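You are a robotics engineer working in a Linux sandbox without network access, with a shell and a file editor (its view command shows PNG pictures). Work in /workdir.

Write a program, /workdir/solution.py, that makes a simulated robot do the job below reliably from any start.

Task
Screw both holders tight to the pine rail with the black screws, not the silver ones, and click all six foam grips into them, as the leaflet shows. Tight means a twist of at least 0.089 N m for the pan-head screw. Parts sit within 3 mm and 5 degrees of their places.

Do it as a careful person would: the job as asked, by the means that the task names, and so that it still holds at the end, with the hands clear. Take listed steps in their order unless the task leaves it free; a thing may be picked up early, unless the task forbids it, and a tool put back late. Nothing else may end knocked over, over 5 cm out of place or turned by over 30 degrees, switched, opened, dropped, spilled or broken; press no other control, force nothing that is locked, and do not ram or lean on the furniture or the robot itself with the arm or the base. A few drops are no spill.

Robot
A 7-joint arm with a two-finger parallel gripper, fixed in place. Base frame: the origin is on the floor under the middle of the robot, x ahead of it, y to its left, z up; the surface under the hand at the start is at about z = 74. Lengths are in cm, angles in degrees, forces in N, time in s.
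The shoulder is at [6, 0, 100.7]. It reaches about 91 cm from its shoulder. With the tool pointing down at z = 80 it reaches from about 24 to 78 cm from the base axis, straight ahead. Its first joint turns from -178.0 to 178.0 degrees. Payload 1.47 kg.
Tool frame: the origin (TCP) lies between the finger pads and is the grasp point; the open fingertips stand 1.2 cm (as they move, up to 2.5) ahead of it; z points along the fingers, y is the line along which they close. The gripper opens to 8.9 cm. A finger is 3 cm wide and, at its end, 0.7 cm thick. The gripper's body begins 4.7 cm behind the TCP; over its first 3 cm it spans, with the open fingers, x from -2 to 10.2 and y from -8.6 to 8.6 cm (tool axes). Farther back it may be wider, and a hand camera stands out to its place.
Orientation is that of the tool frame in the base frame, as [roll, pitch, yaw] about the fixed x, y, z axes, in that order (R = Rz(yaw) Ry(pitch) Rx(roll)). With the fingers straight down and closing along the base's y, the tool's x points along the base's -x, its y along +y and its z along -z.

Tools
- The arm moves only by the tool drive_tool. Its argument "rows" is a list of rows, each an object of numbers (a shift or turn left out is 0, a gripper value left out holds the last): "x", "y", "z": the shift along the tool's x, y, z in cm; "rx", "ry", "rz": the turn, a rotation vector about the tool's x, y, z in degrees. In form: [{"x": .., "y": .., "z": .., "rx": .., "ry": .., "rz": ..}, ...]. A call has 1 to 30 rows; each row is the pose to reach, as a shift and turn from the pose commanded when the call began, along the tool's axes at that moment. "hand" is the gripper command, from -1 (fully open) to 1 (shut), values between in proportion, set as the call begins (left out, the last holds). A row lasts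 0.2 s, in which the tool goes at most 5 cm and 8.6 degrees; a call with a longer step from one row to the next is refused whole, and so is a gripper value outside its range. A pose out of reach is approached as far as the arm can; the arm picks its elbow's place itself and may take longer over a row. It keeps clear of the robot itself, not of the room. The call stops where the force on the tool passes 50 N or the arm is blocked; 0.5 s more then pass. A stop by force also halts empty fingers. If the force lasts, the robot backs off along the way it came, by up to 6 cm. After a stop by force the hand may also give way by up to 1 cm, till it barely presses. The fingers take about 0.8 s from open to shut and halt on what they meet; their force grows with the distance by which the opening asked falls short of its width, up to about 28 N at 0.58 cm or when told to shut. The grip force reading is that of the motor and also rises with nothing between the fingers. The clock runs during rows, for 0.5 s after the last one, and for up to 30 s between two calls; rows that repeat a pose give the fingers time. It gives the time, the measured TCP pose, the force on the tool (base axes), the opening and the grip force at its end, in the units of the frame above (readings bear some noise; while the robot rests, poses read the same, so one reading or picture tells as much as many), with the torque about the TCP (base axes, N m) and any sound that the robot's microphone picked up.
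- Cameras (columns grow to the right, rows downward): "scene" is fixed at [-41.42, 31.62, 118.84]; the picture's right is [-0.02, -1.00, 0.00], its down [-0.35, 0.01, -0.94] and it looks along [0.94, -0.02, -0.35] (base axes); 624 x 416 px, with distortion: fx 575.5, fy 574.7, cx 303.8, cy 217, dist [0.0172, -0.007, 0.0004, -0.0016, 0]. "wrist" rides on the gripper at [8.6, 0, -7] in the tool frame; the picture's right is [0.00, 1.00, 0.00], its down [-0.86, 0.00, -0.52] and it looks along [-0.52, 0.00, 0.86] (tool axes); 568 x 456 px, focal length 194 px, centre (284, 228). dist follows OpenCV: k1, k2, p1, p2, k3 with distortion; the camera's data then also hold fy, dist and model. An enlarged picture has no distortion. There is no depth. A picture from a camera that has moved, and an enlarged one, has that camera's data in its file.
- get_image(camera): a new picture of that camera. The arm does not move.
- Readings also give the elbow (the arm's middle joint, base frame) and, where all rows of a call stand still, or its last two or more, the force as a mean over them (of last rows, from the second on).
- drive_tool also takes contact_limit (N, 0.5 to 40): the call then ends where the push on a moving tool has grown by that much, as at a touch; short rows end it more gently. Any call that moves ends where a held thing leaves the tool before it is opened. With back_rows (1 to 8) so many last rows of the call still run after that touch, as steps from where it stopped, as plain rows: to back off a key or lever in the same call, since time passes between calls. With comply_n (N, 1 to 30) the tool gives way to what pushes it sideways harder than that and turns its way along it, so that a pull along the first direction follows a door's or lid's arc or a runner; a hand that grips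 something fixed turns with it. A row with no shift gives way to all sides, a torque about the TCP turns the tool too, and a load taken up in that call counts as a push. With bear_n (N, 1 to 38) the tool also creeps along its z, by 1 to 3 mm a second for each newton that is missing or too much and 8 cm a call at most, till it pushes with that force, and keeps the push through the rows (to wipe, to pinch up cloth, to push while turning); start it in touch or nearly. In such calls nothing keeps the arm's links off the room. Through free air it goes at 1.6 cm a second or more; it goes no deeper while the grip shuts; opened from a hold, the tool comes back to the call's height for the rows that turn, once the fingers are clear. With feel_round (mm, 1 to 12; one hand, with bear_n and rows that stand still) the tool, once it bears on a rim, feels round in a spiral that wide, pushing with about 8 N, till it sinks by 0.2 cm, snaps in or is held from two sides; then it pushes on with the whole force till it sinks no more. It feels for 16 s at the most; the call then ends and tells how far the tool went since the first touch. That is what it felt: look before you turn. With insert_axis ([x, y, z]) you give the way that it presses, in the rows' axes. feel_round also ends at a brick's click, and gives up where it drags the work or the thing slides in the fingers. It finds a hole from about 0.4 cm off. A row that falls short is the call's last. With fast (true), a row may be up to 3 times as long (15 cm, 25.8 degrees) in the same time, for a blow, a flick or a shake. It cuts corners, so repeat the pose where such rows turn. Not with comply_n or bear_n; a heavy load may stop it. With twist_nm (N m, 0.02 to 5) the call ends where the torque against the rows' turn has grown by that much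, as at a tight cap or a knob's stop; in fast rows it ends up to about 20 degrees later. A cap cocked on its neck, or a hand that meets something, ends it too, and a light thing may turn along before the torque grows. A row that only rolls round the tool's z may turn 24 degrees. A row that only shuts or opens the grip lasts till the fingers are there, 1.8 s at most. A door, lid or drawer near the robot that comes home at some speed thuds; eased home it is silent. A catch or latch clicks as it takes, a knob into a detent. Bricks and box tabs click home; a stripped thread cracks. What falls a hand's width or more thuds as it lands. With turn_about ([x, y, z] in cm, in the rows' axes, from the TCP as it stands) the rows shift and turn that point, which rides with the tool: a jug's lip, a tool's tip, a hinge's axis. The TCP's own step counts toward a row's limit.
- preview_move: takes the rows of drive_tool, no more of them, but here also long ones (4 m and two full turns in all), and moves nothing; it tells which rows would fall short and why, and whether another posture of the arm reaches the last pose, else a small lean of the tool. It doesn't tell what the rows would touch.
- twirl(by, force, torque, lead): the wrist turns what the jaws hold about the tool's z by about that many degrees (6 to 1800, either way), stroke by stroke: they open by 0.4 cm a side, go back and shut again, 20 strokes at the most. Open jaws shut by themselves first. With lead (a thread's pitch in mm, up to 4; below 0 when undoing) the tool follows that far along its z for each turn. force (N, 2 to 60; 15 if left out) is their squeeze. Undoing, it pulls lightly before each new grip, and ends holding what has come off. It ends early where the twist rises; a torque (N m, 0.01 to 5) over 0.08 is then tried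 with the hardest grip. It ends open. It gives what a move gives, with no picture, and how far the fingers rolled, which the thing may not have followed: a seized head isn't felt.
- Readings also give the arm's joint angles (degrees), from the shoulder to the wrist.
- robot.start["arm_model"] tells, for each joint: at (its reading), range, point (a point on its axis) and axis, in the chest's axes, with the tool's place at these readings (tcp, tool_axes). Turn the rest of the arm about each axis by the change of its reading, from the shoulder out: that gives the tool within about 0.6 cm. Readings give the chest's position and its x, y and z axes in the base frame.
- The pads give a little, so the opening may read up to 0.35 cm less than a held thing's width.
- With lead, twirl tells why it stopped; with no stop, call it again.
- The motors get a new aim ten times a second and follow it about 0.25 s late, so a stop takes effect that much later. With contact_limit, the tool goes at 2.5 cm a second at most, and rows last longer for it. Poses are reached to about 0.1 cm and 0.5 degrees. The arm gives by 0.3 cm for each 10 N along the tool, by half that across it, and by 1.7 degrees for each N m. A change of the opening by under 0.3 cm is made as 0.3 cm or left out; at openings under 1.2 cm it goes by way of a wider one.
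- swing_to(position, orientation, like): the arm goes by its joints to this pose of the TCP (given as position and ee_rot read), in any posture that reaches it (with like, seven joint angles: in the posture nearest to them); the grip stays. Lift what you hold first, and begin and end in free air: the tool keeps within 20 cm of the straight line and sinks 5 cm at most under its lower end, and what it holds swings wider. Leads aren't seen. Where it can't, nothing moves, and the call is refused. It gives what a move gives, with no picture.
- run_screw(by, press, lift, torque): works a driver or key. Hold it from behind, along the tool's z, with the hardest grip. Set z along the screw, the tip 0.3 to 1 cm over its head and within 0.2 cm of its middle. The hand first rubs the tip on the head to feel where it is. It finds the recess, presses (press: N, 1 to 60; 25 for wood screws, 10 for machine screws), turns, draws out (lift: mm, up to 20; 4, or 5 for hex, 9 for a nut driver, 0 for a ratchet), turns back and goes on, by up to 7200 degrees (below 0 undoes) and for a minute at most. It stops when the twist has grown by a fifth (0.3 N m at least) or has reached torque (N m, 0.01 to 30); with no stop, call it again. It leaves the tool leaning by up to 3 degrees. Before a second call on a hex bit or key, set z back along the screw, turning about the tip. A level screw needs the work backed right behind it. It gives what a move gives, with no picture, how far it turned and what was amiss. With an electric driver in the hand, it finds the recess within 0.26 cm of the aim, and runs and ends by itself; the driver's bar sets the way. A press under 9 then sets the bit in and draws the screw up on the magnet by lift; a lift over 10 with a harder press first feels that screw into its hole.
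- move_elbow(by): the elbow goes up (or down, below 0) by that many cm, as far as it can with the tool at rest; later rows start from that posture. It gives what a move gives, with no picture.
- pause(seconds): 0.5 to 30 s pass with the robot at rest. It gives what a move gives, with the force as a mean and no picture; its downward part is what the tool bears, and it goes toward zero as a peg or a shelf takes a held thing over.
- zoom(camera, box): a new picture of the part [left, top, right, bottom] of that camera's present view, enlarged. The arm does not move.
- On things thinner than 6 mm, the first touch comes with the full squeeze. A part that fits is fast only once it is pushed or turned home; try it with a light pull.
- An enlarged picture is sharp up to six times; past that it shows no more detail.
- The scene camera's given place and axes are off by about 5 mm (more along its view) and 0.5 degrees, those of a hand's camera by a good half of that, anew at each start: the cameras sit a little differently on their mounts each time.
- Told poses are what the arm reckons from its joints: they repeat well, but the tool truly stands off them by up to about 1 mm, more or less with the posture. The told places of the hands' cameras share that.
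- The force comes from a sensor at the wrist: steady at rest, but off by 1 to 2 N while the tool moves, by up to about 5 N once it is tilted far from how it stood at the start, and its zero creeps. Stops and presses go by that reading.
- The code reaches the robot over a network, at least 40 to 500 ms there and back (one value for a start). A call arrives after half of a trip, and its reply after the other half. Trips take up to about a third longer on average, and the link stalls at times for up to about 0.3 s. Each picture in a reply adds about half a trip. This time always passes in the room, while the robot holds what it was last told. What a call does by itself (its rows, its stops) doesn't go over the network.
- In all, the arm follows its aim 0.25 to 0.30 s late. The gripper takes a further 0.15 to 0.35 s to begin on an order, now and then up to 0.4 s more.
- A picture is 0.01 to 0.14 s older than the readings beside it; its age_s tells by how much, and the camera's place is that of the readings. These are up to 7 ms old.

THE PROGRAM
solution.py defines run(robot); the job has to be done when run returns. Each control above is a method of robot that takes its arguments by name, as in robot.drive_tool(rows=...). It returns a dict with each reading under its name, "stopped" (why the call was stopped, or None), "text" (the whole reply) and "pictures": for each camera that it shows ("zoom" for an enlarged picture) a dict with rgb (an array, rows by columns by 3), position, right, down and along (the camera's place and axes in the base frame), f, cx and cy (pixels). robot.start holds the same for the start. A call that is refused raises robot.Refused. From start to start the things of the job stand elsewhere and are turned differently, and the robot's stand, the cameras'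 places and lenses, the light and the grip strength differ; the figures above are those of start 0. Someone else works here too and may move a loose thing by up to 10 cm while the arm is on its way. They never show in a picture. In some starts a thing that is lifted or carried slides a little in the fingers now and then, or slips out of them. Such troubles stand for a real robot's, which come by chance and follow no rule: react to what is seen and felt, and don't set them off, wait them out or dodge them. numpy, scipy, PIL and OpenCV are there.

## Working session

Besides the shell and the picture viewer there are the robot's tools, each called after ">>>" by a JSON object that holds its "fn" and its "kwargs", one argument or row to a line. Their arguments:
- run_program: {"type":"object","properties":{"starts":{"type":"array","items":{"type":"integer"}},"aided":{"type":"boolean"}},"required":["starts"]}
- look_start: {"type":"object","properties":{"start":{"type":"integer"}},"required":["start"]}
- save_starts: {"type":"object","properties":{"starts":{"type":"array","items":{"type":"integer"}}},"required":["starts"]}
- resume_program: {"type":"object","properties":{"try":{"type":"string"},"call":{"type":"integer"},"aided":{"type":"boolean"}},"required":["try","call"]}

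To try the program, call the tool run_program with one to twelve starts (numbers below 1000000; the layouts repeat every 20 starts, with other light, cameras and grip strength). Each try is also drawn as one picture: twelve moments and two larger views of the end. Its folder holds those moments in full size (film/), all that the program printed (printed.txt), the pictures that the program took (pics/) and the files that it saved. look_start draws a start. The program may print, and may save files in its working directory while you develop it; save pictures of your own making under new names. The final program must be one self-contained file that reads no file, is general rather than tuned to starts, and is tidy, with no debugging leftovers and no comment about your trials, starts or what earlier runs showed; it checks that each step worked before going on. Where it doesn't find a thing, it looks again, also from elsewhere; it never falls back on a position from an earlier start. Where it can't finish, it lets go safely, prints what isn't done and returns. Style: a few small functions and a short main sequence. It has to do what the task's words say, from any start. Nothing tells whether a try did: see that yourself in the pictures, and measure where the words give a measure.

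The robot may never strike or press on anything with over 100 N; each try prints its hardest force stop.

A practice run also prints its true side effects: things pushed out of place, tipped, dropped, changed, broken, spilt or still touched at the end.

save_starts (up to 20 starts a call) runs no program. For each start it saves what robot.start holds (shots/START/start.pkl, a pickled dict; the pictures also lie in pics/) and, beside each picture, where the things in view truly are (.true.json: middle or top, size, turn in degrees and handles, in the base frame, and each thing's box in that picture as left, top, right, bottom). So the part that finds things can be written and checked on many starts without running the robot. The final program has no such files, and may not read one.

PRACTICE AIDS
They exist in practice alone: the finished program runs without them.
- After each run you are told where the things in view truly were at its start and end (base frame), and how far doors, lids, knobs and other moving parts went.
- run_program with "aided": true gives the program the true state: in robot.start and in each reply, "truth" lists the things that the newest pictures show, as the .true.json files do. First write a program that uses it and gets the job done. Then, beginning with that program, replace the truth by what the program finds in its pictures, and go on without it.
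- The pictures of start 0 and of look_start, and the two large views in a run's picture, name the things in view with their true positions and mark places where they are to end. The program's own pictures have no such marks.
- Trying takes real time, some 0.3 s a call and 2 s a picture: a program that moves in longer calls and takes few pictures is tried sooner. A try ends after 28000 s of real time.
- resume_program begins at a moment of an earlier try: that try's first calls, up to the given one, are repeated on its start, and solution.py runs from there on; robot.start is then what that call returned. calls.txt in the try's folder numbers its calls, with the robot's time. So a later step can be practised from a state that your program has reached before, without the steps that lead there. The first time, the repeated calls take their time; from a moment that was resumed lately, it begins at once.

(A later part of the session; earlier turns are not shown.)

>>> {"fn": "run_program", "kwargs": {
  "starts": [77,78,79,80,81,82,83,84,85,86,87,88],
  "aided": true
}}

```text
start 77: the program ran to its end; ended at 2093 s after 1138 calls; force stops 0; side effects: none; picture: runs/116_start77/film.png
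truly, at the start (base frame, cm): three-slot holder middle [36.3, -19.9, 77.0], turned 0.0 degrees; three-slot holder middle [15.0, -39.3, 77.0], turned -115.0 degrees; foam grip middle [52.2, -13.8, 75.3], turned 99.0 degrees; foam grip middle [71.9, -18.2, 75.3], turned -14.0 degrees; foam grip middle [63.6, -11.6, 75.3], turned -158.0 degrees; foam grip middle [69.8, -31.7, 75.3], turned 135.0 degrees; foam grip middle [61.4, -32.9, 75.3], turned 89.0 degrees; foam grip middle [73.2, -27.2, 75.3], turned 167.0 degrees; pan-head screw middle [-6.7, -51.4, 74.3], turned 126.0 degrees; pan-head screw middle [0.9, -65.5, 74.3], turned 121.0 degrees; pan-head screw middle [15.5, -51.1, 74.3], turned 92.0 degrees; boxed screw middle [48.4, -9.2, 74.7], turned 123.0 degrees; boxed screw middle [46.5, -7.2, 74.7], turned -5.0 degrees; screw carton middle [48.6, -6.6, 74.8], turned -131.0 degrees; boxed screw middle [50.8, -6.0, 74.7], turned -178.0 degrees; boxed screw middle [49.1, -4.4, 74.7], turned 168.0 degrees
truly, at the end (base frame, cm): three-slot holder middle [43.3, -37.2, 80.5], turned 45.0 degrees; three-slot holder middle [25.5, -52.0, 80.8], turned -148.0 degrees; foam grip middle [52.2, -13.8, 75.3], turned 99.0 degrees; foam grip middle [71.9, -18.2, 75.3], turned -14.0 degrees; foam grip middle [63.6, -11.6, 75.3], turned -158.0 degrees; foam grip middle [69.8, -31.7, 75.3], turned 135.0 degrees; foam grip middle [61.4, -32.9, 75.3], turned 89.0 degrees; foam grip middle [73.2, -27.2, 75.3], turned 167.0 degrees; pan-head screw middle [33.5, -47.0, 78.5], turned 87.0 degrees; pan-head screw middle [36.7, -43.8, 78.5], turned -168.0 degrees; pan-head screw middle [49.8, -30.6, 78.5], turned 61.0 degrees; pan-head screw middle [8.1, -52.6, 74.3], turned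 -48.0 degrees; rack top rail middle [35.1, -45.3, 75.9], turned -135.0 degrees; screw block middle [0.8, -58.5, 75.1], turned -135.0 degrees; leaflet middle [59.1, -60.3, 87.3], turned -126.0 degrees; boxed screw middle [48.4, -9.2, 74.7], turned 123.0 degrees
truly, parts that move: way bar (green end pushed in: it drives in; red: o slides from -5 (shut) to 5 (open) mm: 5 at the start, 5 to 5 on the way, 5 at the end; electric cross screwdriver shaft turns from 0 (shut) to 360 (open) degrees: 0 at the start, 0 to 0 on the way, 0 at the end
    345 STOPPED stopped in row 1: the held thing left the tool; the commanded pose is now the measured one
Trouble: the screw is not in the fingers as it should be.
Trouble: a screw does not stand upright in its hole.
Trouble: a holder is not where it was seated.
Not done: start screw 1 9.3

start 78: the program ran to its end; ended at 1515 s after 834 calls; force stops 0; side effects: none; picture: runs/116_start78/film.png
truly, at the start (base frame, cm): three-slot holder middle [18.8, 69.6, 77.0], turned -138.0 degrees; three-slot holder middle [43.8, 22.0, 77.0], turned -78.0 degrees; foam grip middle [30.4, 63.3, 75.3], turned 69.0 degrees; foam grip middle [22.1, 57.5, 75.3], turned 175.0 degrees; foam grip middle [36.9, 72.1, 75.3], turned 129.0 degrees; foam grip middle [52.6, 64.8, 75.3], turned -57.0 degrees; foam grip middle [31.6, 39.5, 75.3], turned -24.0 degrees; foam grip middle [22.9, 42.8, 75.3], turned -65.0 degrees; pan-head screw middle [60.6, -6.5, 74.3], turned -86.0 degrees; pan-head screw middle [77.2, -8.8, 74.4], turned 60.0 degrees; screw block middle [65.6, 0.8, 75.1], turned -45.0 degrees; electric cross screwdriver middle [78.4, 6.9, 89.9], turned -46.0 degrees; way bar (green end pushed in: it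 drives in; red: o middle [78.0, 6.6, 84.8], slid to 0.5 (shut -0.5, open 0.5); rack top rail middle [52.5, 35.1, 75.9], turned -45.0 degrees
truly, at the end (base frame, cm): three-slot holder middle [60.6, 27.0, 80.5], turned 135.0 degrees; three-slot holder middle [44.3, 43.2, 80.5], turned -45.0 degrees; foam grip middle [56.9, 30.7, 81.2], turned -45.0 degrees; foam grip middle [60.6, 27.0, 81.2], turned -45.0 degrees; foam grip middle [64.3, 23.3, 81.2], turned 135.0 degrees; foam grip middle [48.0, 39.5, 81.2], turned -45.0 degrees; foam grip middle [40.7, 46.9, 81.2], turned 135.0 degrees; foam grip middle [44.3, 43.2, 81.2], turned -46.0 degrees; pan-head screw middle [50.9, 36.7, 77.4], turned -125.0 degrees; pan-head screw middle [54.0, 33.6, 77.4], turned 165.0 degrees; pan-head screw middle [67.1, 20.4, 77.4], turned -102.0 degrees; rack top rail middle [52.4, 35.1, 75.9], turned -45.0 degrees; leaflet middle [75.1, 40.9, 87.3], turned -51.0 degrees; electric cross screwdriver middle [78.2, 6.9, 89.9], turned -46.0 degrees; screw block middle [65.6, 0.8, 75.1], turned -45.0 degrees; way bar (green end pushed in: it drives in; red: o middle [77.9, 6.6, 84.8], slid to 0.5 (shut -0.5, open 0.5)
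truly, parts that move: way bar (green end pushed in: it drives in; red: o slides from -5 (shut) to 5 (open) mm: 5 at the start, 5 to 5 on the way, 5 at the end; electric cross screwdriver shaft turns from 0 (shut) to 360 (open) degrees: 0 at the start, -9083.2 to 0 on the way, -9083.2 at the end
Trouble: a screw has been moved.

start 79: the program ran to its end; ended at 2357 s after 1329 calls; force stops 0; side effects: none; picture: runs/116_start79/film.png
truly, at the start (base frame, cm): three-slot holder middle [44.6, 11.7, 77.0], turned -142.0 degrees; three-slot holder middle [53.8, 0.4, 77.0], turned 96.0 degrees; foam grip middle [22.8, 46.1, 75.3], turned -123.0 degrees; foam grip middle [49.0, 49.2, 75.3], turned -56.0 degrees; foam grip middle [31.6, 22.7, 75.3], turned 65.0 degrees; foam grip middle [22.9, 59.7, 75.3], turned -177.0 degrees; foam grip middle [57.9, 39.0, 75.3], turned 121.0 degrees; foam grip middle [29.1, 35.8, 75.3], turned -59.0 degrees; pan-head screw middle [75.4, -3.9, 74.3], turned 159.0 degrees; pan-head screw middle [66.2, -16.8, 74.3], turned -44.0 degrees; rack top rail middle [56.1, 24.5, 75.9], turned -45.0 degrees; boxed screw middle [19.7, 37.8, 74.7], turned -147.0 degrees; boxed screw middle [17.8, 35.9, 74.7], turned 85.0 degrees; screw carton middle [17.2, 38.0, 74.8], turned -41.0 degrees; boxed screw middle [16.6, 40.2, 74.7], turned -88.0 degrees; boxed screw middle [15.0, 38.5, 74.7], turned -102.0 degrees
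truly, at the end (base frame, cm): three-slot holder middle [47.8, 32.7, 80.5], turned -45.0 degrees; three-slot holder middle [64.0, 16.4, 80.5], turned 135.0 degrees; foam grip middle [64.0, 16.4, 81.2], turned 135.0 degrees; foam grip middle [44.1, 36.4, 81.2], turned 135.0 degrees; foam grip middle [47.8, 32.7, 81.2], turned -45.0 degrees; foam grip middle [67.7, 12.7, 81.2], turned 135.0 degrees; foam grip middle [51.4, 29.0, 81.2], turned -45.0 degrees; foam grip middle [60.4, 20.0, 81.2], turned 135.0 degrees; pan-head screw middle [57.5, 23.0, 77.4], turned 103.0 degrees; pan-head screw middle [70.6, 9.8, 77.4], turned -87.0 degrees; pan-head screw middle [54.4, 26.1, 77.4], turned -90.0 degrees; rack top rail middle [55.9, 24.5, 75.9], turned -45.0 degrees; electric cross screwdriver middle [84.8, -0.1, 89.9], turned -34.0 degrees; leaflet middle [76.9, 41.1, 87.3], turned -43.0 degrees; screw block middle [69.2, -9.8, 75.1], turned -45.0 degrees; way bar (green end pushed in: it drives in; red: o middle [84.6, -0.5, 84.8], slid to 0.5 (shut -0.5, open 0.5)
truly, parts that move: way bar (green end pushed in: it drives in; red: o slides from -5 (shut) to 5 (open) mm: 5 at the start, 5 to 5 on the way, 5 at the end; electric cross screwdriver shaft turns from 0 (shut) to 360 (open) degrees: 0 at the start, -8889.3 to 0 on the way, -8889.3 at the end
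Trouble: a foam grip has been moved.
    578 heard: thud
    578 STOPPED stopped in row 1: the held thing left the tool; the commanded pose is now the measured one
Trouble: stopped in row 1: the held thing left the tool; the commanded pose is now the measured one.
    658 heard: thud
    658 STOPPED stopped in row 1: the held thing left the tool; the commanded pose is now the measured one
Trouble: stopped in row 1: the held thing left the tool; the commanded pose is now the measured one.
    738 STOPPED stopped in row 5: the held thing left the tool; the commanded pose is now the measured one
    739 STOPPED stopped in row 3: the held thing left the tool; the commanded pose is now the measured one
    740 STOPPED stopped in row 4: the held thing left the tool; the commanded pose is now the measured one
Trouble: stopped in row 4: the held thing left the tool; the commanded pose is now the measured one.
    824 STOPPED stopped in row 5: the held thing left the tool; the commanded pose is now the measured one
    826 STOPPED stopped in row 3: the held thing left the tool; the commanded pose is now the measured one
Trouble: the foam grip does not sink into its place.
    965 STOPPED stopped in row 5: the held thing left the tool; the commanded pose is now the measured one
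    1079 STOPPED stopped in row 5: the held thing left the tool; the commanded pose is now the measured one
    1115 STOPPED stopped in row 5: the held thing left the tool; the commanded pose is now the measured one
    1172 STOPPED stopped in row 5: the held thing left the tool; the commanded pose is now the measured one
    1230 STOPPED stopped in row 5: the held thing left the tool; the commanded pose is now the measured one
    1232 STOPPED stopped in row 3: the held thing left the tool; the commanded pose is now the measured one
Trouble: the foam grip is not in the fingers as it should be.
    1233 STOPPED stopped in row 4: the held thing left the tool; the commanded pose is now the measured one

start 80: the program ran to its end; ended at 1742 s after 844 calls; force stops 0; side effects: none; picture: runs/116_start80/film.png
truly, at the start (base frame, cm): three-slot holder middle [35.6, 22.0, 77.0], turned -33.0 degrees; three-slot holder middle [53.5, 1.1, 77.0], turned -88.0 degrees; foam grip middle [34.1, 44.5, 75.3], turned 52.0 degrees; foam grip middle [30.5, 54.1, 75.3], turned -176.0 degrees; foam grip middle [20.9, 54.9, 75.3], turned 51.0 degrees; foam grip middle [57.0, 49.4, 75.3], turned -62.0 degrees; foam grip middle [48.2, 50.4, 75.3], turned 104.0 degrees; foam grip middle [37.4, 50.3, 75.3], turned 106.0 degrees; pan-head screw middle [76.5, -9.3, 74.3], turned -127.0 degrees; pan-head screw middle [72.6, -2.2, 74.3], turned -126.0 degrees; pan-head screw middle [72.2, -6.0, 74.3], turned 178.0 degrees; pan-head screw middle [61.9, -6.8, 74.3], turned -173.0 degrees; boxed screw middle [21.4, 32.4, 74.7], turned 85.0 degrees; boxed screw middle [18.5, 34.9, 74.7], turned -102.0 degrees; boxed screw middle [23.3, 34.3, 74.7], turned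 -147.0 degrees; screw carton middle [20.7, 34.4, 74.8], turned -41.0 degrees
truly, at the end (base frame, cm): three-slot holder middle [51.3, 29.1, 80.5], turned -45.0 degrees; three-slot holder middle [67.6, 12.8, 80.5], turned -45.0 degrees; foam grip middle [55.0, 25.4, 81.2], turned -45.0 degrees; foam grip middle [67.6, 12.8, 81.2], turned 135.0 degrees; foam grip middle [71.2, 9.2, 81.2], turned 135.0 degrees; foam grip middle [51.3, 29.1, 81.2], turned -45.0 degrees; foam grip middle [47.6, 32.8, 81.2], turned 135.0 degrees; foam grip middle [63.9, 16.5, 81.2], turned 135.0 degrees; pan-head screw middle [74.2, 6.3, 77.4], turned -116.0 degrees; pan-head screw middle [61.0, 19.4, 77.4], turned 140.0 degrees; pan-head screw middle [57.9, 22.5, 77.4], turned -91.0 degrees; rack top rail middle [59.5, 21.0, 75.9], turned -45.0 degrees; screw block middle [72.7, -13.3, 75.1], turned -45.0 degrees; leaflet middle [81.9, 37.1, 87.3], turned -36.0 degrees; electric cross screwdriver middle [88.7, -6.3, 89.9], turned -15.0 degrees; boxed screw middle [23.3, 34.3, 74.7], turned -147.0 degrees
truly, parts that move: way bar (green end pushed in: it drives in; red: o slides from -5 (shut) to 5 (open) mm: 5 at the start, 5 to 5 on the way, 5 at the end; electric cross screwdriver shaft turns from 0 (shut) to 360 (open) degrees: 0 at the start, -9007.8 to 0 on the way, -9007.8 at the end

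start 81: the program ran to its end; ended at 2120 s after 1132 calls; force stops 0; side effects: none; picture: runs/116_start81/film.png
truly, at the start (base frame, cm): three-slot holder middle [26.2, 31.8, 77.0], turned -53.0 degrees; three-slot holder middle [39.4, 31.9, 77.0], turned 129.0 degrees; foam grip middle [11.0, 62.4, 75.3], turned 130.0 degrees; foam grip middle [31.0, 66.1, 75.3], turned 146.0 degrees; foam grip middle [51.7, 49.0, 75.3], turned 110.0 degrees; foam grip middle [37.4, 60.7, 75.3], turned -138.0 degrees; foam grip middle [25.5, 71.4, 75.3], turned -171.0 degrees; foam grip middle [23.8, 61.9, 75.3], turned 165.0 degrees; pan-head screw middle [54.4, 7.6, 74.4], turned -102.0 degrees; pan-head screw middle [53.5, 17.7, 74.3], turned -113.0 degrees; pan-head screw middle [56.3, 1.8, 74.3], turned -150.0 degrees; pan-head screw middle [58.7, 15.5, 74.3], turned -96.0 degrees; rack top rail middle [52.5, 35.1, 75.9], turned -45.0 degrees; boxed screw middle [16.2, 48.4, 74.7], turned -147.0 degrees; boxed screw middle [14.3, 46.5, 74.7], turned 85.0 degrees; screw carton middle [13.6, 48.6, 74.8], turned -41.0 degrees
truly, at the end (base frame, cm): three-slot holder middle [60.6, 27.0, 80.5], turned -45.0 degrees; three-slot holder middle [44.3, 43.2, 80.5], turned -45.0 degrees; foam grip middle [64.2, 23.3, 81.2], turned 135.0 degrees; foam grip middle [48.0, 39.5, 81.2], turned 135.0 degrees; foam grip middle [40.6, 46.9, 81.2], turned 135.0 degrees; foam grip middle [44.3, 43.2, 81.2], turned -45.0 degrees; foam grip middle [60.6, 27.0, 81.2], turned -45.0 degrees; foam grip middle [56.9, 30.7, 81.2], turned -45.0 degrees; pan-head screw middle [54.0, 33.6, 77.4], turned 100.0 degrees; pan-head screw middle [67.1, 20.4, 77.4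], turned -111.0 degrees; pan-head screw middle [50.9, 36.7, 77.4], turned -123.0 degrees; rack top rail middle [52.4, 35.1, 75.9], turned -45.0 degrees; leaflet middle [68.9, 52.8, 87.3], turned -44.0 degrees; electric cross screwdriver middle [82.8, 22.4, 89.9], turned -12.0 degrees; way bar (green end pushed in: it drives in; red: o middle [82.7, 22.0, 84.8], slid to 0.5 (shut -0.5, open 0.5); screw block middle [65.6, 0.8, 75.1], turned -45.0 degrees
truly, parts that move: way bar (green end pushed in: it drives in; red: o slides from -5 (shut) to 5 (open) mm: 5 at the start, 5 to 5 on the way, 5 at the end; electric cross screwdriver shaft turns from 0 (shut) to 360 (open) degrees: 0 at the start, -8913 to 0 on the way, -8912.9 at the end
    89 STOPPED stopped in row 2: the held thing left the tool; the commanded pose is now the measured one
Trouble: stopped in row 2: the held thing left the tool; the commanded pose is now the measured one.
    143 STOPPED stopped in row 4: the held thing left the tool; the commanded pose is now the measured one
Trouble: stopped in row 4: the held thing left the tool; the commanded pose is now the measured one.
    317 heard: thud
    317 STOPPED stopped in row 4: the held thing left the tool; the commanded pose is now the measured one
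Trouble: stopped in row 4: the held thing left the tool; the commanded pose is now the measured one.
    974 STOPPED stopped in row 23: the held thing left the tool; the commanded pose is now the measured one
Trouble: stopped in row 23: the held thing left the tool; the commanded pose is now the measured one.

start 82: the program ran to its end; ended at 1573 s after 877 calls; force stops 0; side effects: none; picture: runs/116_start82/film.png
truly, at the start (base frame, cm): three-slot holder middle [19.1, 37.3, 77.0], turned -141.0 degrees; three-slot holder middle [54.2, -6.0, 77.0], turned 148.0 degrees; foam grip middle [36.4, 57.6, 75.3], turned 141.0 degrees; foam grip middle [14.8, 73.1, 75.3], turned -152.0 degrees; foam grip middle [21.0, 55.1, 75.3], turned -117.0 degrees; foam grip middle [28.9, 58.7, 75.3], turned 142.0 degrees; foam grip middle [5.3, 52.5, 75.3], turned 41.0 degrees; foam grip middle [12.4, 61.5, 75.3], turned 0.0 degrees; rack top rail middle [49.0, 31.6, 75.9], turned -45.0 degrees; leaflet middle [68.4, 51.2, 87.3], turned -50.0 degrees; electric cross screwdriver middle [80.6, 11.6, 89.9], turned -25.0 degrees; boxed screw middle [12.7, 44.9, 74.7], turned -147.0 degrees; boxed screw middle [10.8, 43.0, 74.7], turned 85.0 degrees
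truly, at the end (base frame, cm): three-slot holder middle [40.7, 39.7, 80.5], turned 135.0 degrees; three-slot holder middle [57.0, 23.5, 80.5], turned 135.0 degrees; foam grip middle [37.1, 43.4, 81.2], turned 135.0 degrees; foam grip middle [60.7, 19.8, 81.2], turned -45.0 degrees; foam grip middle [44.4, 36.0, 81.2], turned -45.0 degrees; foam grip middle [40.7, 39.7, 81.2], turned -44.0 degrees; foam grip middle [57.0, 23.5, 81.2], turned -45.0 degrees; foam grip middle [53.3, 27.1, 81.2], turned -45.0 degrees; pan-head screw middle [63.6, 16.9, 77.4], turned -72.0 degrees; pan-head screw middle [47.3, 33.2, 77.4], turned -90.0 degrees; pan-head screw middle [50.4, 30.1, 77.4], turned 133.0 degrees; rack top rail middle [48.9, 31.6, 75.9], turned -45.0 degrees; screw block middle [62.1, -2.7, 75.1], turned -45.0 degrees; electric cross screwdriver middle [80.4, 11.8, 89.9], turned -24.0 degrees; leaflet middle [68.4, 51.2, 87.3], turned -50.0 degrees; boxed screw middle [12.7, 44.9, 74.7], turned -147.0 degrees
truly, parts that move: way bar (green end pushed in: it drives in; red: o slides from -5 (shut) to 5 (open) mm: 5 at the start, 5 to 5 on the way, 5 at the end; electric cross screwdriver shaft turns from 0 (shut) to 360 (open) degrees: 0 at the start, -8985.3 to 0 on the way, -8985.3 at the end

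start 83: the program ran to its end; ended at 2615 s after 1352 calls; force stops 0; side effects: none; picture: runs/116_start83/film.png
truly, at the start (base frame, cm): three-slot holder middle [25.5, 46.1, 77.0], turned -40.0 degrees; three-slot holder middle [40.5, 24.8, 77.0], turned -50.0 degrees; foam grip middle [21.5, 63.9, 75.3], turned -144.0 degrees; foam grip middle [14.2, 68.7, 75.3], turned 173.0 degrees; foam grip middle [45.9, 63.1, 75.3], turned 40.0 degrees; foam grip middle [44.4, 70.5, 75.3], turned -167.0 degrees; foam grip middle [18.2, 42.0, 75.3], turned -41.0 degrees; foam grip middle [25.1, 36.4, 75.3], turned 52.0 degrees; pan-head screw middle [61.1, -3.5, 74.3], turned -72.0 degrees; pan-head screw middle [33.9, 20.3, 74.3], turned -174.0 degrees; boxed screw middle [4.4, 56.2, 74.7], turned -102.0 degrees; boxed screw middle [7.2, 53.6, 74.7], turned 85.0 degrees; boxed screw middle [6.0, 57.9, 74.7], turned -88.0 degrees; screw carton middle [6.6, 55.6, 74.8], turned -41.0 degrees; boxed screw middle [9.1, 55.5, 74.7], turned -147.0 degrees; folded teal t-shirt middle [-11.7, 84.1, 77.1], turned -44.0 degrees
truly, at the end (base frame, cm): three-slot holder middle [37.3, 50.3, 80.5], turned -45.0 degrees; three-slot holder middle [53.6, 34.1, 80.5], turned -45.0 degrees; foam grip middle [53.6, 34.1, 81.2], turned -45.0 degrees; foam grip middle [57.2, 30.4, 81.2], turned -45.0 degrees; foam grip middle [33.7, 54.0, 81.2], turned 135.0 degrees; foam grip middle [49.9, 37.8, 81.2], turned -44.0 degrees; foam grip middle [41.0, 46.6, 81.2], turned -45.0 degrees; foam grip middle [37.3, 50.3, 81.2], turned -46.0 degrees; pan-head screw middle [60.1, 27.5, 77.4], turned -70.0 degrees; pan-head screw middle [47.0, 40.7, 77.4], turned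 133.0 degrees; pan-head screw middle [30.8, 57.0, 77.4], turned 110.0 degrees; pan-head screw middle [43.9, 43.8, 77.4], turned 116.0 degrees; rack top rail middle [45.4, 42.2, 75.9], turned -45.0 degrees; electric cross screwdriver middle [74.2, 23.3, 89.9], turned -18.0 degrees; leaflet middle [70.2, 52.4, 87.3], turned -44.0 degrees; way bar (green end pushed in: it drives in; red: o middle [74.2, 22.7, 84.9], slid to 0.5 (shut -0.5, open 0.5)
truly, parts that move: way bar (green end pushed in: it drives in; red: o slides from -5 (shut) to 5 (open) mm: 5 at the start, 5 to 5 on the way, 5 at the end; electric cross screwdriver shaft turns from 0 (shut) to 360 (open) degrees: 0 at the start, -9075.1 to 0 on the way, -9075.1 at the end
e tool; the commanded pose is now the measured one
    765 STOPPED stopped in row 5: the held thing left the tool; the commanded pose is now the measured one
Trouble: stopped in row 5: the held thing left the tool; the commanded pose is now the measured one.
    842 STOPPED stopped in row 5: the held thing left the tool; the commanded pose is now the measured one
    843 STOPPED stopped in row 3: the held thing left the tool; the commanded pose is now the measured one
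Trouble: the foam grip is not in the fingers as it should be.
    844 STOPPED stopped in row 4: the held thing left the tool; the commanded pose is now the measured one
    902 STOPPED stopped in row 5: the held thing left the tool; the commanded pose is now the measured one
    903 STOPPED stopped in row 5: the held thing left the tool; the commanded pose is now the measured one
    904 STOPPED stopped in row 3: the held thing left the tool; the commanded pose is now the measured one
Trouble: the foam grip is not in the fingers as it should be.
    905 STOPPED stopped in row 4: the held thing left the tool; the commanded pose is now the measured one
    965 STOPPED stopped in row 5: the held thing left the tool; the commanded pose is now the measured one
    966 STOPPED stopped in row 3: the held thing left the tool; the commanded pose is now the measured one
    968 heard: thud
    968 STOPPED stopped in row 9: the held thing left the tool; the commanded pose is now the measured one
Trouble: stopped in row 9: the held thing left the tool; the commanded pose is now the measured one.
    1026 STOPPED stopped in row 3: the held thing left the tool; the commanded pose is now the measured one
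    1045 STOPPED stopped in row 5: the held thing left the tool; the commanded pose is now the measured one
    1046 STOPPED stopped in row 5: the held thing left the tool; the commanded pose is now the measured one
    1158 STOPPED stopped in row 5: the held thing left the tool; the commanded pose is now the measured one
    1159 STOPPED stopped in row 3: the held thing left the tool; the commanded pose is now the measured one
Trouble: the foam grip is not in the fingers as it should be.
    1160 STOPPED stopped in row 4: the held thing left the tool; the commanded pose is now the measured one
    1209 STOPPED stopped in row 5: the held thing left the tool; the commanded pose is now the measured one
    1210 STOPPED stopped in row 5: the held thing left the tool; the commanded pose is now the measured one

start 84: the program ran to its end; ended at 2141 s after 1091 calls; force stops 0; side effects: none; picture: runs/116_start84/film.png
truly, at the start (base frame, cm): three-slot holder middle [45.2, 50.8, 77.0], turned -39.0 degrees; three-slot holder middle [56.0, 12.1, 77.0], turned 134.0 degrees; foam grip middle [13.8, 38.1, 75.3], turned 145.0 degrees; foam grip middle [15.1, 56.2, 75.3], turned 1.0 degrees; foam grip middle [21.0, 73.1, 75.3], turned -23.0 degrees; foam grip middle [35.8, 67.3, 75.3], turned 158.0 degrees; foam grip middle [3.4, 67.4, 75.3], turned 122.0 degrees; foam grip middle [16.1, 45.0, 75.3], turned -165.0 degrees; pan-head screw middle [43.9, 14.3, 74.3], turned 154.0 degrees; boxed screw middle [9.1, 48.4, 74.7], turned -147.0 degrees; boxed screw middle [7.2, 46.5, 74.7], turned 85.0 degrees; boxed screw middle [6.0, 50.8, 74.7], turned -88.0 degrees; screw carton middle [6.6, 48.6, 74.8], turned -41.0 degrees; boxed screw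 middle [4.4, 49.1, 74.7], turned -102.0 degrees; rack top rail middle [45.5, 35.1, 75.9], turned -45.0 degrees
truly, at the end (base frame, cm): three-slot holder middle [37.2, 43.3, 80.5], turned -45.0 degrees; three-slot holder middle [53.4, 27.0, 80.5], turned 135.0 degrees; foam grip middle [37.2, 43.3, 81.2], turned 135.0 degrees; foam grip middle [49.7, 30.7, 81.2], turned -45.0 degrees; foam grip middle [53.4, 27.0, 81.2], turned -45.0 degrees; foam grip middle [40.9, 39.6, 81.2], turned 134.0 degrees; foam grip middle [57.1, 23.3, 81.2], turned -45.0 degrees; foam grip middle [33.5, 46.9, 81.2], turned 135.0 degrees; pan-head screw middle [46.9, 33.6, 77.4], turned -174.0 degrees; pan-head screw middle [43.8, 36.7, 77.4], turned -118.0 degrees; pan-head screw middle [60.0, 20.4, 77.4], turned 109.0 degrees; rack top rail middle [45.3, 35.1, 75.9], turned -45.0 degrees; screw block middle [58.5, 0.8, 75.1], turned -45.0 degrees; electric cross screwdriver middle [78.3, 22.6, 89.9], turned -70.0 degrees; boxed screw middle [9.1, 48.4, 74.7], turned -147.0 degrees; leaflet middle [64.5, 56.6, 87.3], turned -41.0 degrees
truly, parts that move: way bar (green end pushed in: it drives in; red: o slides from -5 (shut) to 5 (open) mm: 5 at the start, 5 to 5 on the way, 5 at the end; electric cross screwdriver shaft turns from 0 (shut) to 360 (open) degrees: 0 at the start, -9053.3 to 0 on the way, -9053.3 at the end
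    238 STOPPED stopped in row 3: the held thing left the tool; the commanded pose is now the measured one
Trouble: stopped in row 3: the held thing left the tool; the commanded pose is now the measured one.
Trouble: a screw has been moved.
    390 STOPPED stopped in row 2: the held thing left the tool; the commanded pose is now the measured one
Trouble: stopped in row 2: the held thing left the tool; the commanded pose is now the measured one.
    498 STOPPED stopped in row 21: the held thing left the tool; the commanded pose is now the measured one
Trouble: stopped in row 21: the held thing left the tool; the commanded pose is now the measured one.
    744 STOPPED stopped in row 5: the held thing left the tool; the commanded pose is now the measured one
Trouble: stopped in row 5: the held thing left the tool; the commanded pose is now the measured one.

start 85: the program ran to its end; ended at 1341 s after 754 calls; force stops 0; side effects: none; picture: runs/116_start85/film.png
truly, at the start (base frame, cm): three-slot holder middle [41.6, 19.2, 77.0], turned -61.0 degrees; three-slot holder middle [53.1, -6.0, 77.0], turned -49.0 degrees; foam grip middle [22.1, 34.9, 75.3], turned 131.0 degrees; foam grip middle [54.6, 41.8, 75.3], turned -14.0 degrees; foam grip middle [29.0, 28.2, 75.3], turned 82.0 degrees; foam grip middle [28.6, 56.9, 75.3], turned 78.0 degrees; foam grip middle [30.5, 18.0, 75.3], turned -76.0 degrees; foam grip middle [27.4, 72.6, 75.3], turned -164.0 degrees; pan-head screw middle [58.6, 3.4, 74.3], turned -112.0 degrees; pan-head screw middle [68.0, -21.2, 74.3], turned 134.0 degrees; pan-head screw middle [35.6, 13.7, 74.3], turned -151.0 degrees; boxed screw middle [16.2, 41.4, 74.7], turned -147.0 degrees; boxed screw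 middle [14.3, 39.4, 74.7], turned 85.0 degrees; screw carton middle [13.6, 41.5, 74.8], turned -41.0 degrees; boxed screw middle [13.1, 43.7, 74.7], turned -88.0 degrees; boxed screw middle [11.4, 42.0, 74.7], turned -102.0 degrees
truly, at the end (base frame, cm): three-slot holder middle [44.2, 36.2, 80.5], turned -45.0 degrees; three-slot holder middle [60.5, 20.0, 80.5], turned -45.0 degrees; foam grip middle [56.8, 23.6, 81.2], turned 135.0 degrees; foam grip middle [40.6, 39.9, 81.2], turned 135.0 degrees; foam grip middle [44.2, 36.2, 81.2], turned 135.0 degrees; foam grip middle [60.5, 20.0, 81.2], turned -45.0 degrees; foam grip middle [47.9, 32.5, 81.2], turned 135.0 degrees; foam grip middle [64.2, 16.3, 81.2], turned 135.0 degrees; pan-head screw middle [54.0, 26.5, 77.4], turned 133.0 degrees; pan-head screw middle [67.1, 13.4, 77.4], turned -53.0 degrees; pan-head screw middle [50.8, 29.6, 77.4], turned -106.0 degrees; rack top rail middle [52.4, 28.1, 75.9], turned -45.0 degrees; electric cross screwdriver middle [81.6, 8.9, 89.9], turned -46.0 degrees; way bar (green end pushed in: it drives in; red: o middle [81.3, 8.7, 84.8], slid to 0.5 (shut -0.5, open 0.5); screw block middle [65.6, -6.2, 75.1], turned -45.0 degrees; leaflet middle [71.4, 49.1, 87.3], turned -53.0 degrees
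truly, parts that move: way bar (green end pushed in: it drives in; red: o slides from -5 (shut) to 5 (open) mm: 5 at the start, 5 to 5 on the way, 5 at the end; electric cross screwdriver shaft turns from 0 (shut) to 360 (open) degrees: 0 at the start, -8985.4 to 0 on the way, -8985.4 at the end

start 86: the program ran to its end; ended at 1825 s after 1046 calls; force stops 0; side effects: none; picture: runs/116_start86/film.png
truly, at the start (base frame, cm): three-slot holder middle [27.6, 30.6, 77.0], turned -43.0 degrees; three-slot holder middle [48.3, 11.6, 77.0], turned -43.0 degrees; foam grip middle [24.7, 71.6, 75.3], turned -5.0 degrees; foam grip middle [29.8, 53.8, 75.3], turned -174.0 degrees; foam grip middle [19.0, 50.4, 75.3], turned -108.0 degrees; foam grip middle [58.3, 63.3, 75.3], turned -128.0 degrees; foam grip middle [5.4, 46.3, 75.3], turned -19.0 degrees; foam grip middle [39.9, 27.2, 75.3], turned -47.0 degrees; pan-head screw middle [35.7, 10.6, 74.3], turned -31.0 degrees; pan-head screw middle [42.3, 5.8, 74.3], turned 113.0 degrees; pan-head screw middle [56.1, -1.5, 74.3], turned 146.0 degrees; boxed screw middle [14.3, 39.4, 74.7], turned 85.0 degrees; boxed screw middle [16.2, 41.4, 74.7], turned -147.0 degrees; screw carton middle [13.6, 41.5, 74.8], turned -41.0 degrees; boxed screw middle [11.4, 42.0, 74.7], turned -102.0 degrees; boxed screw middle [13.1, 43.7, 74.7], turned -88.0 degrees
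truly, at the end (base frame, cm): three-slot holder middle [44.4, 36.3, 80.5], turned -45.0 degrees; three-slot holder middle [60.6, 19.9, 80.5], turned -45.0 degrees; foam grip middle [64.3, 16.2, 81.2], turned 135.0 degrees; foam grip middle [44.4, 36.3, 81.2], turned -45.0 degrees; foam grip middle [57.0, 23.6, 81.2], turned -44.0 degrees; foam grip middle [48.0, 32.6, 81.2], turned -46.0 degrees; foam grip middle [60.6, 19.9, 81.2], turned -45.0 degrees; foam grip middle [40.7, 39.9, 81.2], turned 136.0 degrees; pan-head screw middle [54.1, 26.5, 77.4], turned 136.0 degrees; pan-head screw middle [51.0, 29.6, 77.4], turned -126.0 degrees; pan-head screw middle [67.2, 13.3, 77.4], turned -115.0 degrees; rack top rail middle [52.5, 28.1, 75.9], turned -45.0 degrees; electric cross screwdriver middle [77.4, 2.2, 89.9], turned -48.0 degrees; way bar (green end pushed in: it drives in; red: o middle [77.1, 1.9, 84.8], slid to 0.5 (shut -0.5, open 0.5); leaflet middle [75.5, 41.6, 87.3], turned -48.0 degrees; screw block middle [65.6, -6.2, 75.1], turned -45.0 degrees
truly, parts that move: way bar (green end pushed in: it drives in; red: o slides from -5 (shut) to 5 (open) mm: 5 at the start, 5 to 5 on the way, 5 at the end; electric cross screwdriver shaft turns from 0 (shut) to 360 (open) degrees: 0 at the start, -9006.8 to 0 on the way, -9006.8 at the end
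Trouble: a screw has been moved.
    718 STOPPED stopped in row 5: the held thing left the tool; the commanded pose is now the measured one
    847 STOPPED stopped in row 5: the held thing left the tool; the commanded pose is now the measured one
    998 STOPPED stopped in row 5: the held thing left the tool; the commanded pose is now the measured one

start 87: the program ran to its end; ended at 1603 s after 933 calls; force stops 0; side effects: none; picture: runs/116_start87/film.png
truly, at the start (base frame, cm): three-slot holder middle [38.1, 15.5, 77.0], turned -93.0 degrees; three-slot holder middle [53.8, 1.0, 77.0], turned 155.0 degrees; foam grip middle [34.9, 50.8, 75.3], turned -52.0 degrees; foam grip middle [30.3, 43.5, 75.3], turned 151.0 degrees; foam grip middle [24.8, 49.6, 75.3], turned 39.0 degrees; foam grip middle [45.9, 48.9, 75.3], turned -19.0 degrees; foam grip middle [37.6, 60.3, 75.3], turned 19.0 degrees; foam grip middle [57.7, 34.7, 75.3], turned -44.0 degrees; pan-head screw middle [58.5, 8.7, 74.4], turned 66.0 degrees; pan-head screw middle [60.2, -12.0, 74.3], turned 175.0 degrees; boxed screw middle [23.3, 34.3, 74.7], turned -147.0 degrees; boxed screw middle [21.4, 32.4, 74.7], turned 85.0 degrees; screw carton middle [20.7, 34.4, 74.8], turned -41.0 degrees; boxed screw middle [20.2, 36.6, 74.7], turned -88.0 degrees; boxed screw middle [18.5, 34.9, 74.7], turned -102.0 degrees; rack top rail middle [59.6, 21.0, 75.9], turned -45.0 degrees
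truly, at the end (base frame, cm): three-slot holder middle [51.3, 29.1, 80.5], turned -45.0 degrees; three-slot holder middle [67.6, 12.8, 80.5], turned 135.0 degrees; foam grip middle [64.0, 16.4, 81.2], turned 135.0 degrees; foam grip middle [55.0, 25.4, 81.2], turned -45.0 degrees; foam grip middle [71.3, 9.1, 81.2], turned 135.0 degrees; foam grip middle [51.3, 29.1, 81.2], turned -45.0 degrees; foam grip middle [67.6, 12.8, 81.2], turned 135.0 degrees; foam grip middle [47.7, 32.8, 81.2], turned 135.0 degrees; pan-head screw middle [61.1, 19.4, 77.4], turned 102.0 degrees; pan-head screw middle [74.2, 6.2, 77.4], turned -107.0 degrees; pan-head screw middle [58.0, 22.5, 77.4], turned -90.0 degrees; rack top rail middle [59.5, 20.9, 75.9], turned -45.0 degrees; leaflet middle [79.9, 37.6, 87.3], turned -58.0 degrees; screw block middle [72.7, -13.3, 75.1], turned -45.0 degrees; electric cross screwdriver middle [91.0, 1.3, 89.9], turned -73.0 degrees; boxed screw middle [23.3, 34.3, 74.7], turned -147.0 degrees
truly, parts that move: way bar (green end pushed in: it drives in; red: o slides from -5 (shut) to 5 (open) mm: 5 at the start, 5 to 5 on the way, 5 at the end; electric cross screwdriver shaft turns from 0 (shut) to 360 (open) degrees: 0 at the start, -18088.6 to 0 on the way, -18088.6 at the end
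  !! not tight
    613 STOPPED stopped in row 5: the held thing left the tool; the commanded pose is now the measured one
    729 STOPPED stopped in row 4: the held thing left the tool; the commanded pose is now the measured one
Trouble: stopped in row 4: the held thing left the tool; the commanded pose is now the measured one.
    851 STOPPED stopped in row 4: the held thing left the tool; the commanded pose is now the measured one
Trouble: stopped in row 4: the held thing left the tool; the commanded pose is now the measured one.

start 88: the program ran to its end; ended at 1737 s after 1013 calls; force stops 0; side effects: none; picture: runs/116_start88/film.png
truly, at the start (base frame, cm): three-slot holder middle [41.2, 12.7, 77.0], turned 91.0 degrees; three-slot holder middle [43.6, -21.0, 77.0], turned -96.0 degrees; foam grip middle [56.5, 29.7, 75.3], turned 43.0 degrees; foam grip middle [47.0, 39.9, 75.3], turned -109.0 degrees; foam grip middle [55.4, 36.4, 75.3], turned -12.0 degrees; foam grip middle [64.8, 38.7, 75.3], turned -175.0 degrees; foam grip middle [68.2, 29.0, 75.3], turned -33.0 degrees; foam grip middle [66.7, -6.1, 75.3], turned 9.0 degrees; pan-head screw middle [46.4, -45.2, 74.3], turned -167.0 degrees; pan-head screw middle [49.1, -20.4, 74.3], turned 156.0 degrees; pan-head screw middle [48.4, -38.6, 74.3], turned -156.0 degrees; rack top rail middle [57.0, -7.3, 75.9], turned -90.0 degrees; boxed screw middle [40.7, 27.8, 74.7], turned 168.0 degrees; boxed screw middle [38.0, 27.8, 74.7], turned 40.0 degrees; leaflet middle [84.0, -1.4, 87.3], turned -92.0 degrees; screw carton middle [39.0, 29.7, 74.8], turned -86.0 degrees
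truly, at the end (base frame, cm): three-slot holder middle [56.9, 4.2, 80.5], turned 90.0 degrees; three-slot holder middle [56.9, -18.8, 80.5], turned -90.0 degrees; foam grip middle [56.9, 4.2, 81.2], turned -90.0 degrees; foam grip middle [56.9, -24.0, 81.2], turned -90.0 degrees; foam grip middle [56.9, -13.6, 81.2], turned -89.0 degrees; foam grip middle [56.9, -18.8, 81.2], turned -90.0 degrees; foam grip middle [56.9, -1.0, 81.2], turned -90.0 degrees; foam grip middle [56.9, 9.4, 81.2], turned 90.0 degrees; pan-head screw middle [56.9, -5.1, 77.4], turned 73.0 degrees; pan-head screw middle [56.9, -28.1, 77.4], turned 178.0 degrees; pan-head screw middle [56.9, -9.5, 77.4], turned 61.0 degrees; rack top rail middle [56.9, -7.3, 75.9], turned -90.0 degrees; electric cross screwdriver middle [57.3, -42.2, 89.9], turned -65.0 degrees; way bar (green end pushed in: it drives in; red: o middle [56.9, -42.6, 84.8], slid to 0.5 (shut -0.5, open 0.5); screw block middle [42.0, -40.8, 75.1], turned -90.0 degrees; leaflet middle [84.0, -1.4, 87.3], turned -92.0 degrees
truly, parts that move: way bar (green end pushed in: it drives in; red: o slides from -5 (shut) to 5 (open) mm: 5 at the start, 5 to 5 on the way, 5 at the end; electric cross screwdriver shaft turns from 0 (shut) to 360 (open) degrees: 0 at the start, -9029.2 to 0 on the way, -9029.2 at the end
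Trouble: the screw is not in the fingers as it should be.
    627 STOPPED stopped in row 5: the held thing left the tool; the commanded pose is now the measured one
    734 STOPPED stopped in row 5: the held thing left the tool; the commanded pose is now the measured one
    904 STOPPED stopped in row 5: the held thing left the tool; the commanded pose is now the measured one
    905 STOPPED stopped in row 3: the held thing left the tool; the commanded pose is now the measured one
    906 heard: thud
    906 STOPPED stopped in row 4: the held thing left the tool; the commanded pose is now the measured one
Trouble: stopped in row 4: the held thing left the tool; the commanded pose is now the measured one.
```

```bash
cd /workdir && awk '($1>=840 && $1<=847) || ($1>=901 && $1<=907) || ($1>=964 && $1<=969)|| ($1>=1044 && $1<=1052)' runs/116_start83/trace.txt | cut -c1-135; echo; awk '($1>=716 && $1<=724)' runs/116_start86/trace.txt | cut -c1-135;  echo; awk '($1>=822 && $1<=834)' runs/116_start79/trace.txt | cut -c1-135; for s in 78 79 80 81 82 83 84 85 86 87 88; do echo -n "$s: "; grep " h0.473" runs/116_start$s/trace.txt | grep -o "w[0-9.]* f[0-9.]* *s\?" | tr -d '\n'; echo -n " || "; grep " h0.549" runs/116_start$s/trace.txt | grep -o "w[0-9.]* f[0-9.]* *s\?" | head -5 | tr -d '\n'; echo; done
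```

```text
840 drive 1595.6 n7 h c2.5 p[33.48, 32.37, 77.07] F[-1.5, 0.5, -0.4] w4.15 f0.1 
841 drive 1597.8 n7 h c2.5 p[33.31, 32.31, 76.54] F[-1.7, 0.4, -0.4] w4.15 f0.1 
842 drive 1600.2 n5 h0.473 c p[33.31, 32.32, 76.58] F[-1.6, 0.4, -0.2] w2.6 f5.0 stopped in row 5: the held thing left the tool; th
843 drive 1601.7 n3 h c p[33.27, 32.32, 78.59] F[-1.6, 0.6, -0.4] w3.33 f0.5 stopped in row 3: the held thing left the tool; th
844 drive 1603.3 n4 h c p[33.39, 32.36, 82.12] F[-1.5, 0.7, -0.6] w2.6 f0.0 stopped in row 4: the held thing left the tool; th
845 drive 1605.2 n5 h c p[33.4, 32.37, 82.12] F[-1.6, 0.7, -0.5] w2.27 f0.0 
846 drive 1611.1 n21 h c p[54.62, 6.68, 106.42] F[-0.8, 0.5, -0.6] w2.27 f0.0 
847 drive 1612.4 n2 h c p[54.6, 6.57, 106.33] F[-1.1, 0.4, 0.0] w2.27 f0.1 
901 drive 1701.1 n7 h c2.5 p[31.11, 31.38, 76.57] F[-1.5, 0.9, -0.4] w4.25 f0.0 
902 drive 1703.3 n5 h0.473 c p[31.12, 31.39, 76.59] F[-1.5, 1.0, -0.5] w2.73 f0.4 stopped in row 5: the held thing left the tool; th
903 drive 1705.1 n5 h c p[31.13, 31.39, 76.61] F[-1.5, 1.2, -0.5] w2.67 f6.9 stopped in row 5: the held thing left the tool; th
904 drive 1706.5 n3 h c p[31.13, 31.37, 78.58] F[-1.4, 0.8, -0.6] w2.73 f0.1 stopped in row 3: the held thing left the tool; th
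905 drive 1708.4 n4 h c p[31.23, 31.37, 82.09] F[-1.8, 1.1, -0.3] w2.65 f0.0 stopped in row 4: the held thing left the tool; th
906 drive 1710.2 n5 h c p[31.23, 31.37, 82.09] F[-1.8, 1.1, -0.3] w2.35 f0.0 
907 drive 1715.4 n21 h c p[54.68, 6.52, 106.38] F[-1.3, 1.3, 0.1] w2.35 f0.0 
964 drive 1807.6 n6 h c2.5 p[28.97, 32.12, 76.59] F[-2.0, 1.2, -0.3] w4.15 f0.0 
965 drive 1810.1 n5 h0.473 c p[28.95, 32.13, 76.64] F[-1.8, 1.0, -0.3] w2.65 f7.5 stopped in row 5: the held thing left the tool; th
966 drive 1811.7 n3 h c p[28.93, 32.12, 78.62] F[-1.8, 1.1, -0.3] w2.48 f3.6 stopped in row 3: the held thing left the tool; th
967 drive 1813.8 n6 h c p[28.91, 32.15, 93.0] F[-1.8, 1.0, -0.5] w2.48 f3.4 
968 drive 1816.3 n19 h c p[33.23, 40.12, 93.01] F[-2.3, 0.9, -0.8] w2.27 f0.1 stopped in row 9: the held thing left the tool; th
969 drive 1817.7 n3 h c p[33.19, 40.1, 95.03] F[-1.7, 0.6, -0.4] w2.27 f0.1 
1044 drive 1958.8 n6 h c2.5 p[33.16, 32.87, 76.62] F[-1.3, 0.9, -0.6] w4.25 f0.1 
1045 drive 1961.5 n5 h0.473 c p[33.15, 32.89, 76.66] F[-1.2, 1.2, -0.8] w2.67 f0.4 stopped in row 5: the held thing left the tool; th
1046 drive 1963.0 n5 h c p[33.16, 32.89, 76.67] F[-1.4, 1.0, -0.3] w2.48 f3.1 stopped in row 5: the held thing left the tool; th
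1047 drive 1964.5 n3 h c p[33.12, 32.84, 78.66] F[-1.4, 1.3, -0.5] w2.48 f3.2 
1048 drive 1966.7 n6 h c p[33.15, 32.83, 93.01] F[-1.3, 1.1, -0.3] w2.48 f3.0 
1049 drive 1971.6 n20 h c p[38.31, 49.33, 93.05] F[-0.8, 0.9, 0.2] w2.48 f3.4 
1050 drive 1974.2 n3 h c6 p[38.34, 49.36, 89.09] F[-0.7, 0.7, 0.5] w2.48 f3.4 
1052 drive 1976.2 n3 h c p[38.38, 49.37, 88.51] F[-1.0, 0.4, 0.6] w2.48 f3.3 

716 drive 1158.2 n7 h c2.5 p[32.91, 27.92, 77.04] F[-1.9, 0.3, 1.8] w4.15 f0.1 
717 drive 1160.3 n7 h c2.5 p[32.97, 27.89, 76.62] F[-1.9, 0.4, 1.0] w4.15 f0.0 
718 drive 1162.7 n5 h0.473 c p[33.0, 27.89, 76.63] F[-1.8, 0.4, 1.3] w2.64 f0.9 stopped in row 5: the held thing left the tool; th
719 drive 1164.9 n5 h c p[33.02, 27.89, 76.67] F[-1.8, 0.6, 1.3] w2.45 f5.4 
720 drive 1166.2 n3 h c p[32.99, 27.87, 78.63] F[-1.1, 0.6, 1.2] w2.39 f3.3 
721 drive 1168.1 n6 h c p[33.0, 27.83, 93.05] F[-1.6, 0.5, 1.1] w2.39 f4.0 
722 drive 1173.8 n25 h c p[39.66, 40.83, 92.99] F[-1.4, -0.3, -1.1] w2.39 f3.7 
723 drive 1176.2 n3 h c6 p[39.7, 40.78, 89.1] F[-1.6, -1.0, -0.7] w2.39 f4.1 

822 drive 1420.7 n7 h c2.5 p[54.86, 3.91, 77.23] F[-0.7, 0.0, 0.6] w4.17 f0.0 
823 drive 1422.8 n7 h c2.5 p[54.9, 3.92, 76.77] F[-0.2, -0.2, 0.4] w4.17 f0.1 
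824 drive 1425.0 n5 h0.473 c p[54.92, 3.89, 76.69] F[-0.6, -0.2, 0.3] w2.65 f1.2 stopped in row 5: the held thing left the tool; th
825 drive 1427.3 n5 h c p[54.95, 3.86, 76.74] F[-0.3, -0.4, 0.6] w2.38 f5.6 
826 drive 1428.5 n3 h c p[54.87, 3.86, 78.61] F[-0.3, -0.2, 0.0] w2.65 f1.0 stopped in row 3: the held thing left the tool; th
827 drive 1430.5 n6 h c p[54.9, 3.89, 93.06] F[-0.7, -0.3, 0.2] w2.38 f4.5 
828 drive 1436.6 n27 h c p[42.99, 37.28, 92.98] F[-0.3, -0.4, 0.2] w2.38 f4.1 
829 drive 1439.0 n3 h c6 p[42.99, 37.26, 89.26] F[-0.5, -0.4, 0.0] w2.38 f4.3 
831 drive 1440.7 n3 h c p[43.1, 37.44, 88.58] F[-0.5, -0.4, 0.1] w2.38 f4.2 
832 drive 1442.0 n4 h c2.5 p[43.08, 37.44, 88.16] F[-0.5, -0.6, 0.0] w2.38 f4.5 stopped in row 3: the force on the tool changed by
833 drive 1443.0 n1 h c p[43.1, 37.41, 88.61] F[-0.6, -0.6, 0.0] w2.38 f4.2 
834 drive 1445.6 n5 h0.549 c p[43.1, 37.42, 88.61] F[-0.5, -0.5, 0.1] w2.18 f7.5 
78: w2.44 f3.1 w2.44 f3.0 w2.47 f2.8 w2.44 f3.4 w2.44 f4.1 w2.47 f3.0  || w2.24 f6.9 w2.24 f6.1 w2.24 f6.4 w2.24 f6.5 
79: w2.3 f5.5 w2.69 f5.4 sw2.65 f1.2 sw2.5 f3.9 sw2.26 f5.8 w3.31 f0.1 sw2.73 f0.1 sw2.65 f1.7 sw2.73 f0.1 sw2.26 f5.5  || w2.18 f7.6 w2.18 f7.8 w2.22 f6.9 w2.18 f7.5 w2.15 f9.6 
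80: w2.48 f3.8 w2.52 f3.1 w2.52 f3.7 w2.48 f3.5 w2.52 f3.2 w2.48 f3.1  || w2.28 f7.0 w2.32 f7.1 w2.28 f7.0 w2.32 f6.5 w2.28 f6.8 
81: w2.49 f4.1 w2.49 f4.1 w2.49 f3.7 w2.49 f4.0 w2.49 f4.3 w2.49 f3.9  || w2.29 f9.5 w2.29 f8.8 w2.29 f9.7 w2.29 f9.6 w2.29 f9.0 
82: w2.49 f3.8 w2.49 f3.7 w2.49 f4.1 w2.49 f3.5 w2.49 f3.6 w2.43 f4.0  || w2.28 f6.9 w2.28 f7.3 w2.28 f7.9 w2.28 f7.6 w2.28 f7.9 
83: w2.48 f3.3 w2.48 f3.2 w2.6 f6.0 sw2.6 f5.0 sw2.73 f0.4 sw2.65 f7.5 sw2.67 f0.4 sw2.48 f3.8 w2.6 f7.3 sw2.67 f1.3 sw2.48 f2.9 w2.48 f3.4  || w2.25 f7.1 w2.25 f7.4 w2.25 f7.7 w2.27 f7.3 w2.25 f7.8 
84: w2.52 f3.8 w2.52 f3.9 w2.52 f3.0 w2.52 f3.5 w2.52 f3.7 w2.52 f3.8 w2.52 f3.4  || w2.29 f7.5 w2.33 f6.9 w2.33 f7.1 
85: w2.43 f5.2 w2.48 f4.0 w2.48 f4.5 w2.48 f3.8 w2.48 f4.1 w2.48 f4.3  || w2.24 f8.5 w2.19 f9.6 w2.27 f7.5 w2.24 f8.5 w2.24 f8.4 
86: w2.64 f0.9 sw2.45 f4.0 w2.48 f2.9 sw2.45 f3.9 w2.45 f3.9 w2.48 f3.0  || w2.2 f7.1 w2.23 f6.7 w2.2 f8.2 w2.2 f7.6 w2.23 f7.0 
87: w2.48 f3.5 w2.48 f3.5 w2.48 f4.2 sw2.48 f3.5 w2.48 f3.3 w2.48 f4.1 w2.48 f3.1 w2.48 f3.2  || w2.27 f6.7 w2.27 f6.9 w2.27 f6.6 w2.27 f7.3 w2.27 f7.0 
88: w2.65 f2.0 sw2.39 f3.7 w2.65 f2.1 sw2.44 f3.3 w2.47 f3.3 w2.68 f6.8 sw2.47 f3.0  || w2.21 f6.3 w2.24 f7.0 w2.24 f7.4 w2.21 f7.5 w2.24 f7.1 
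```

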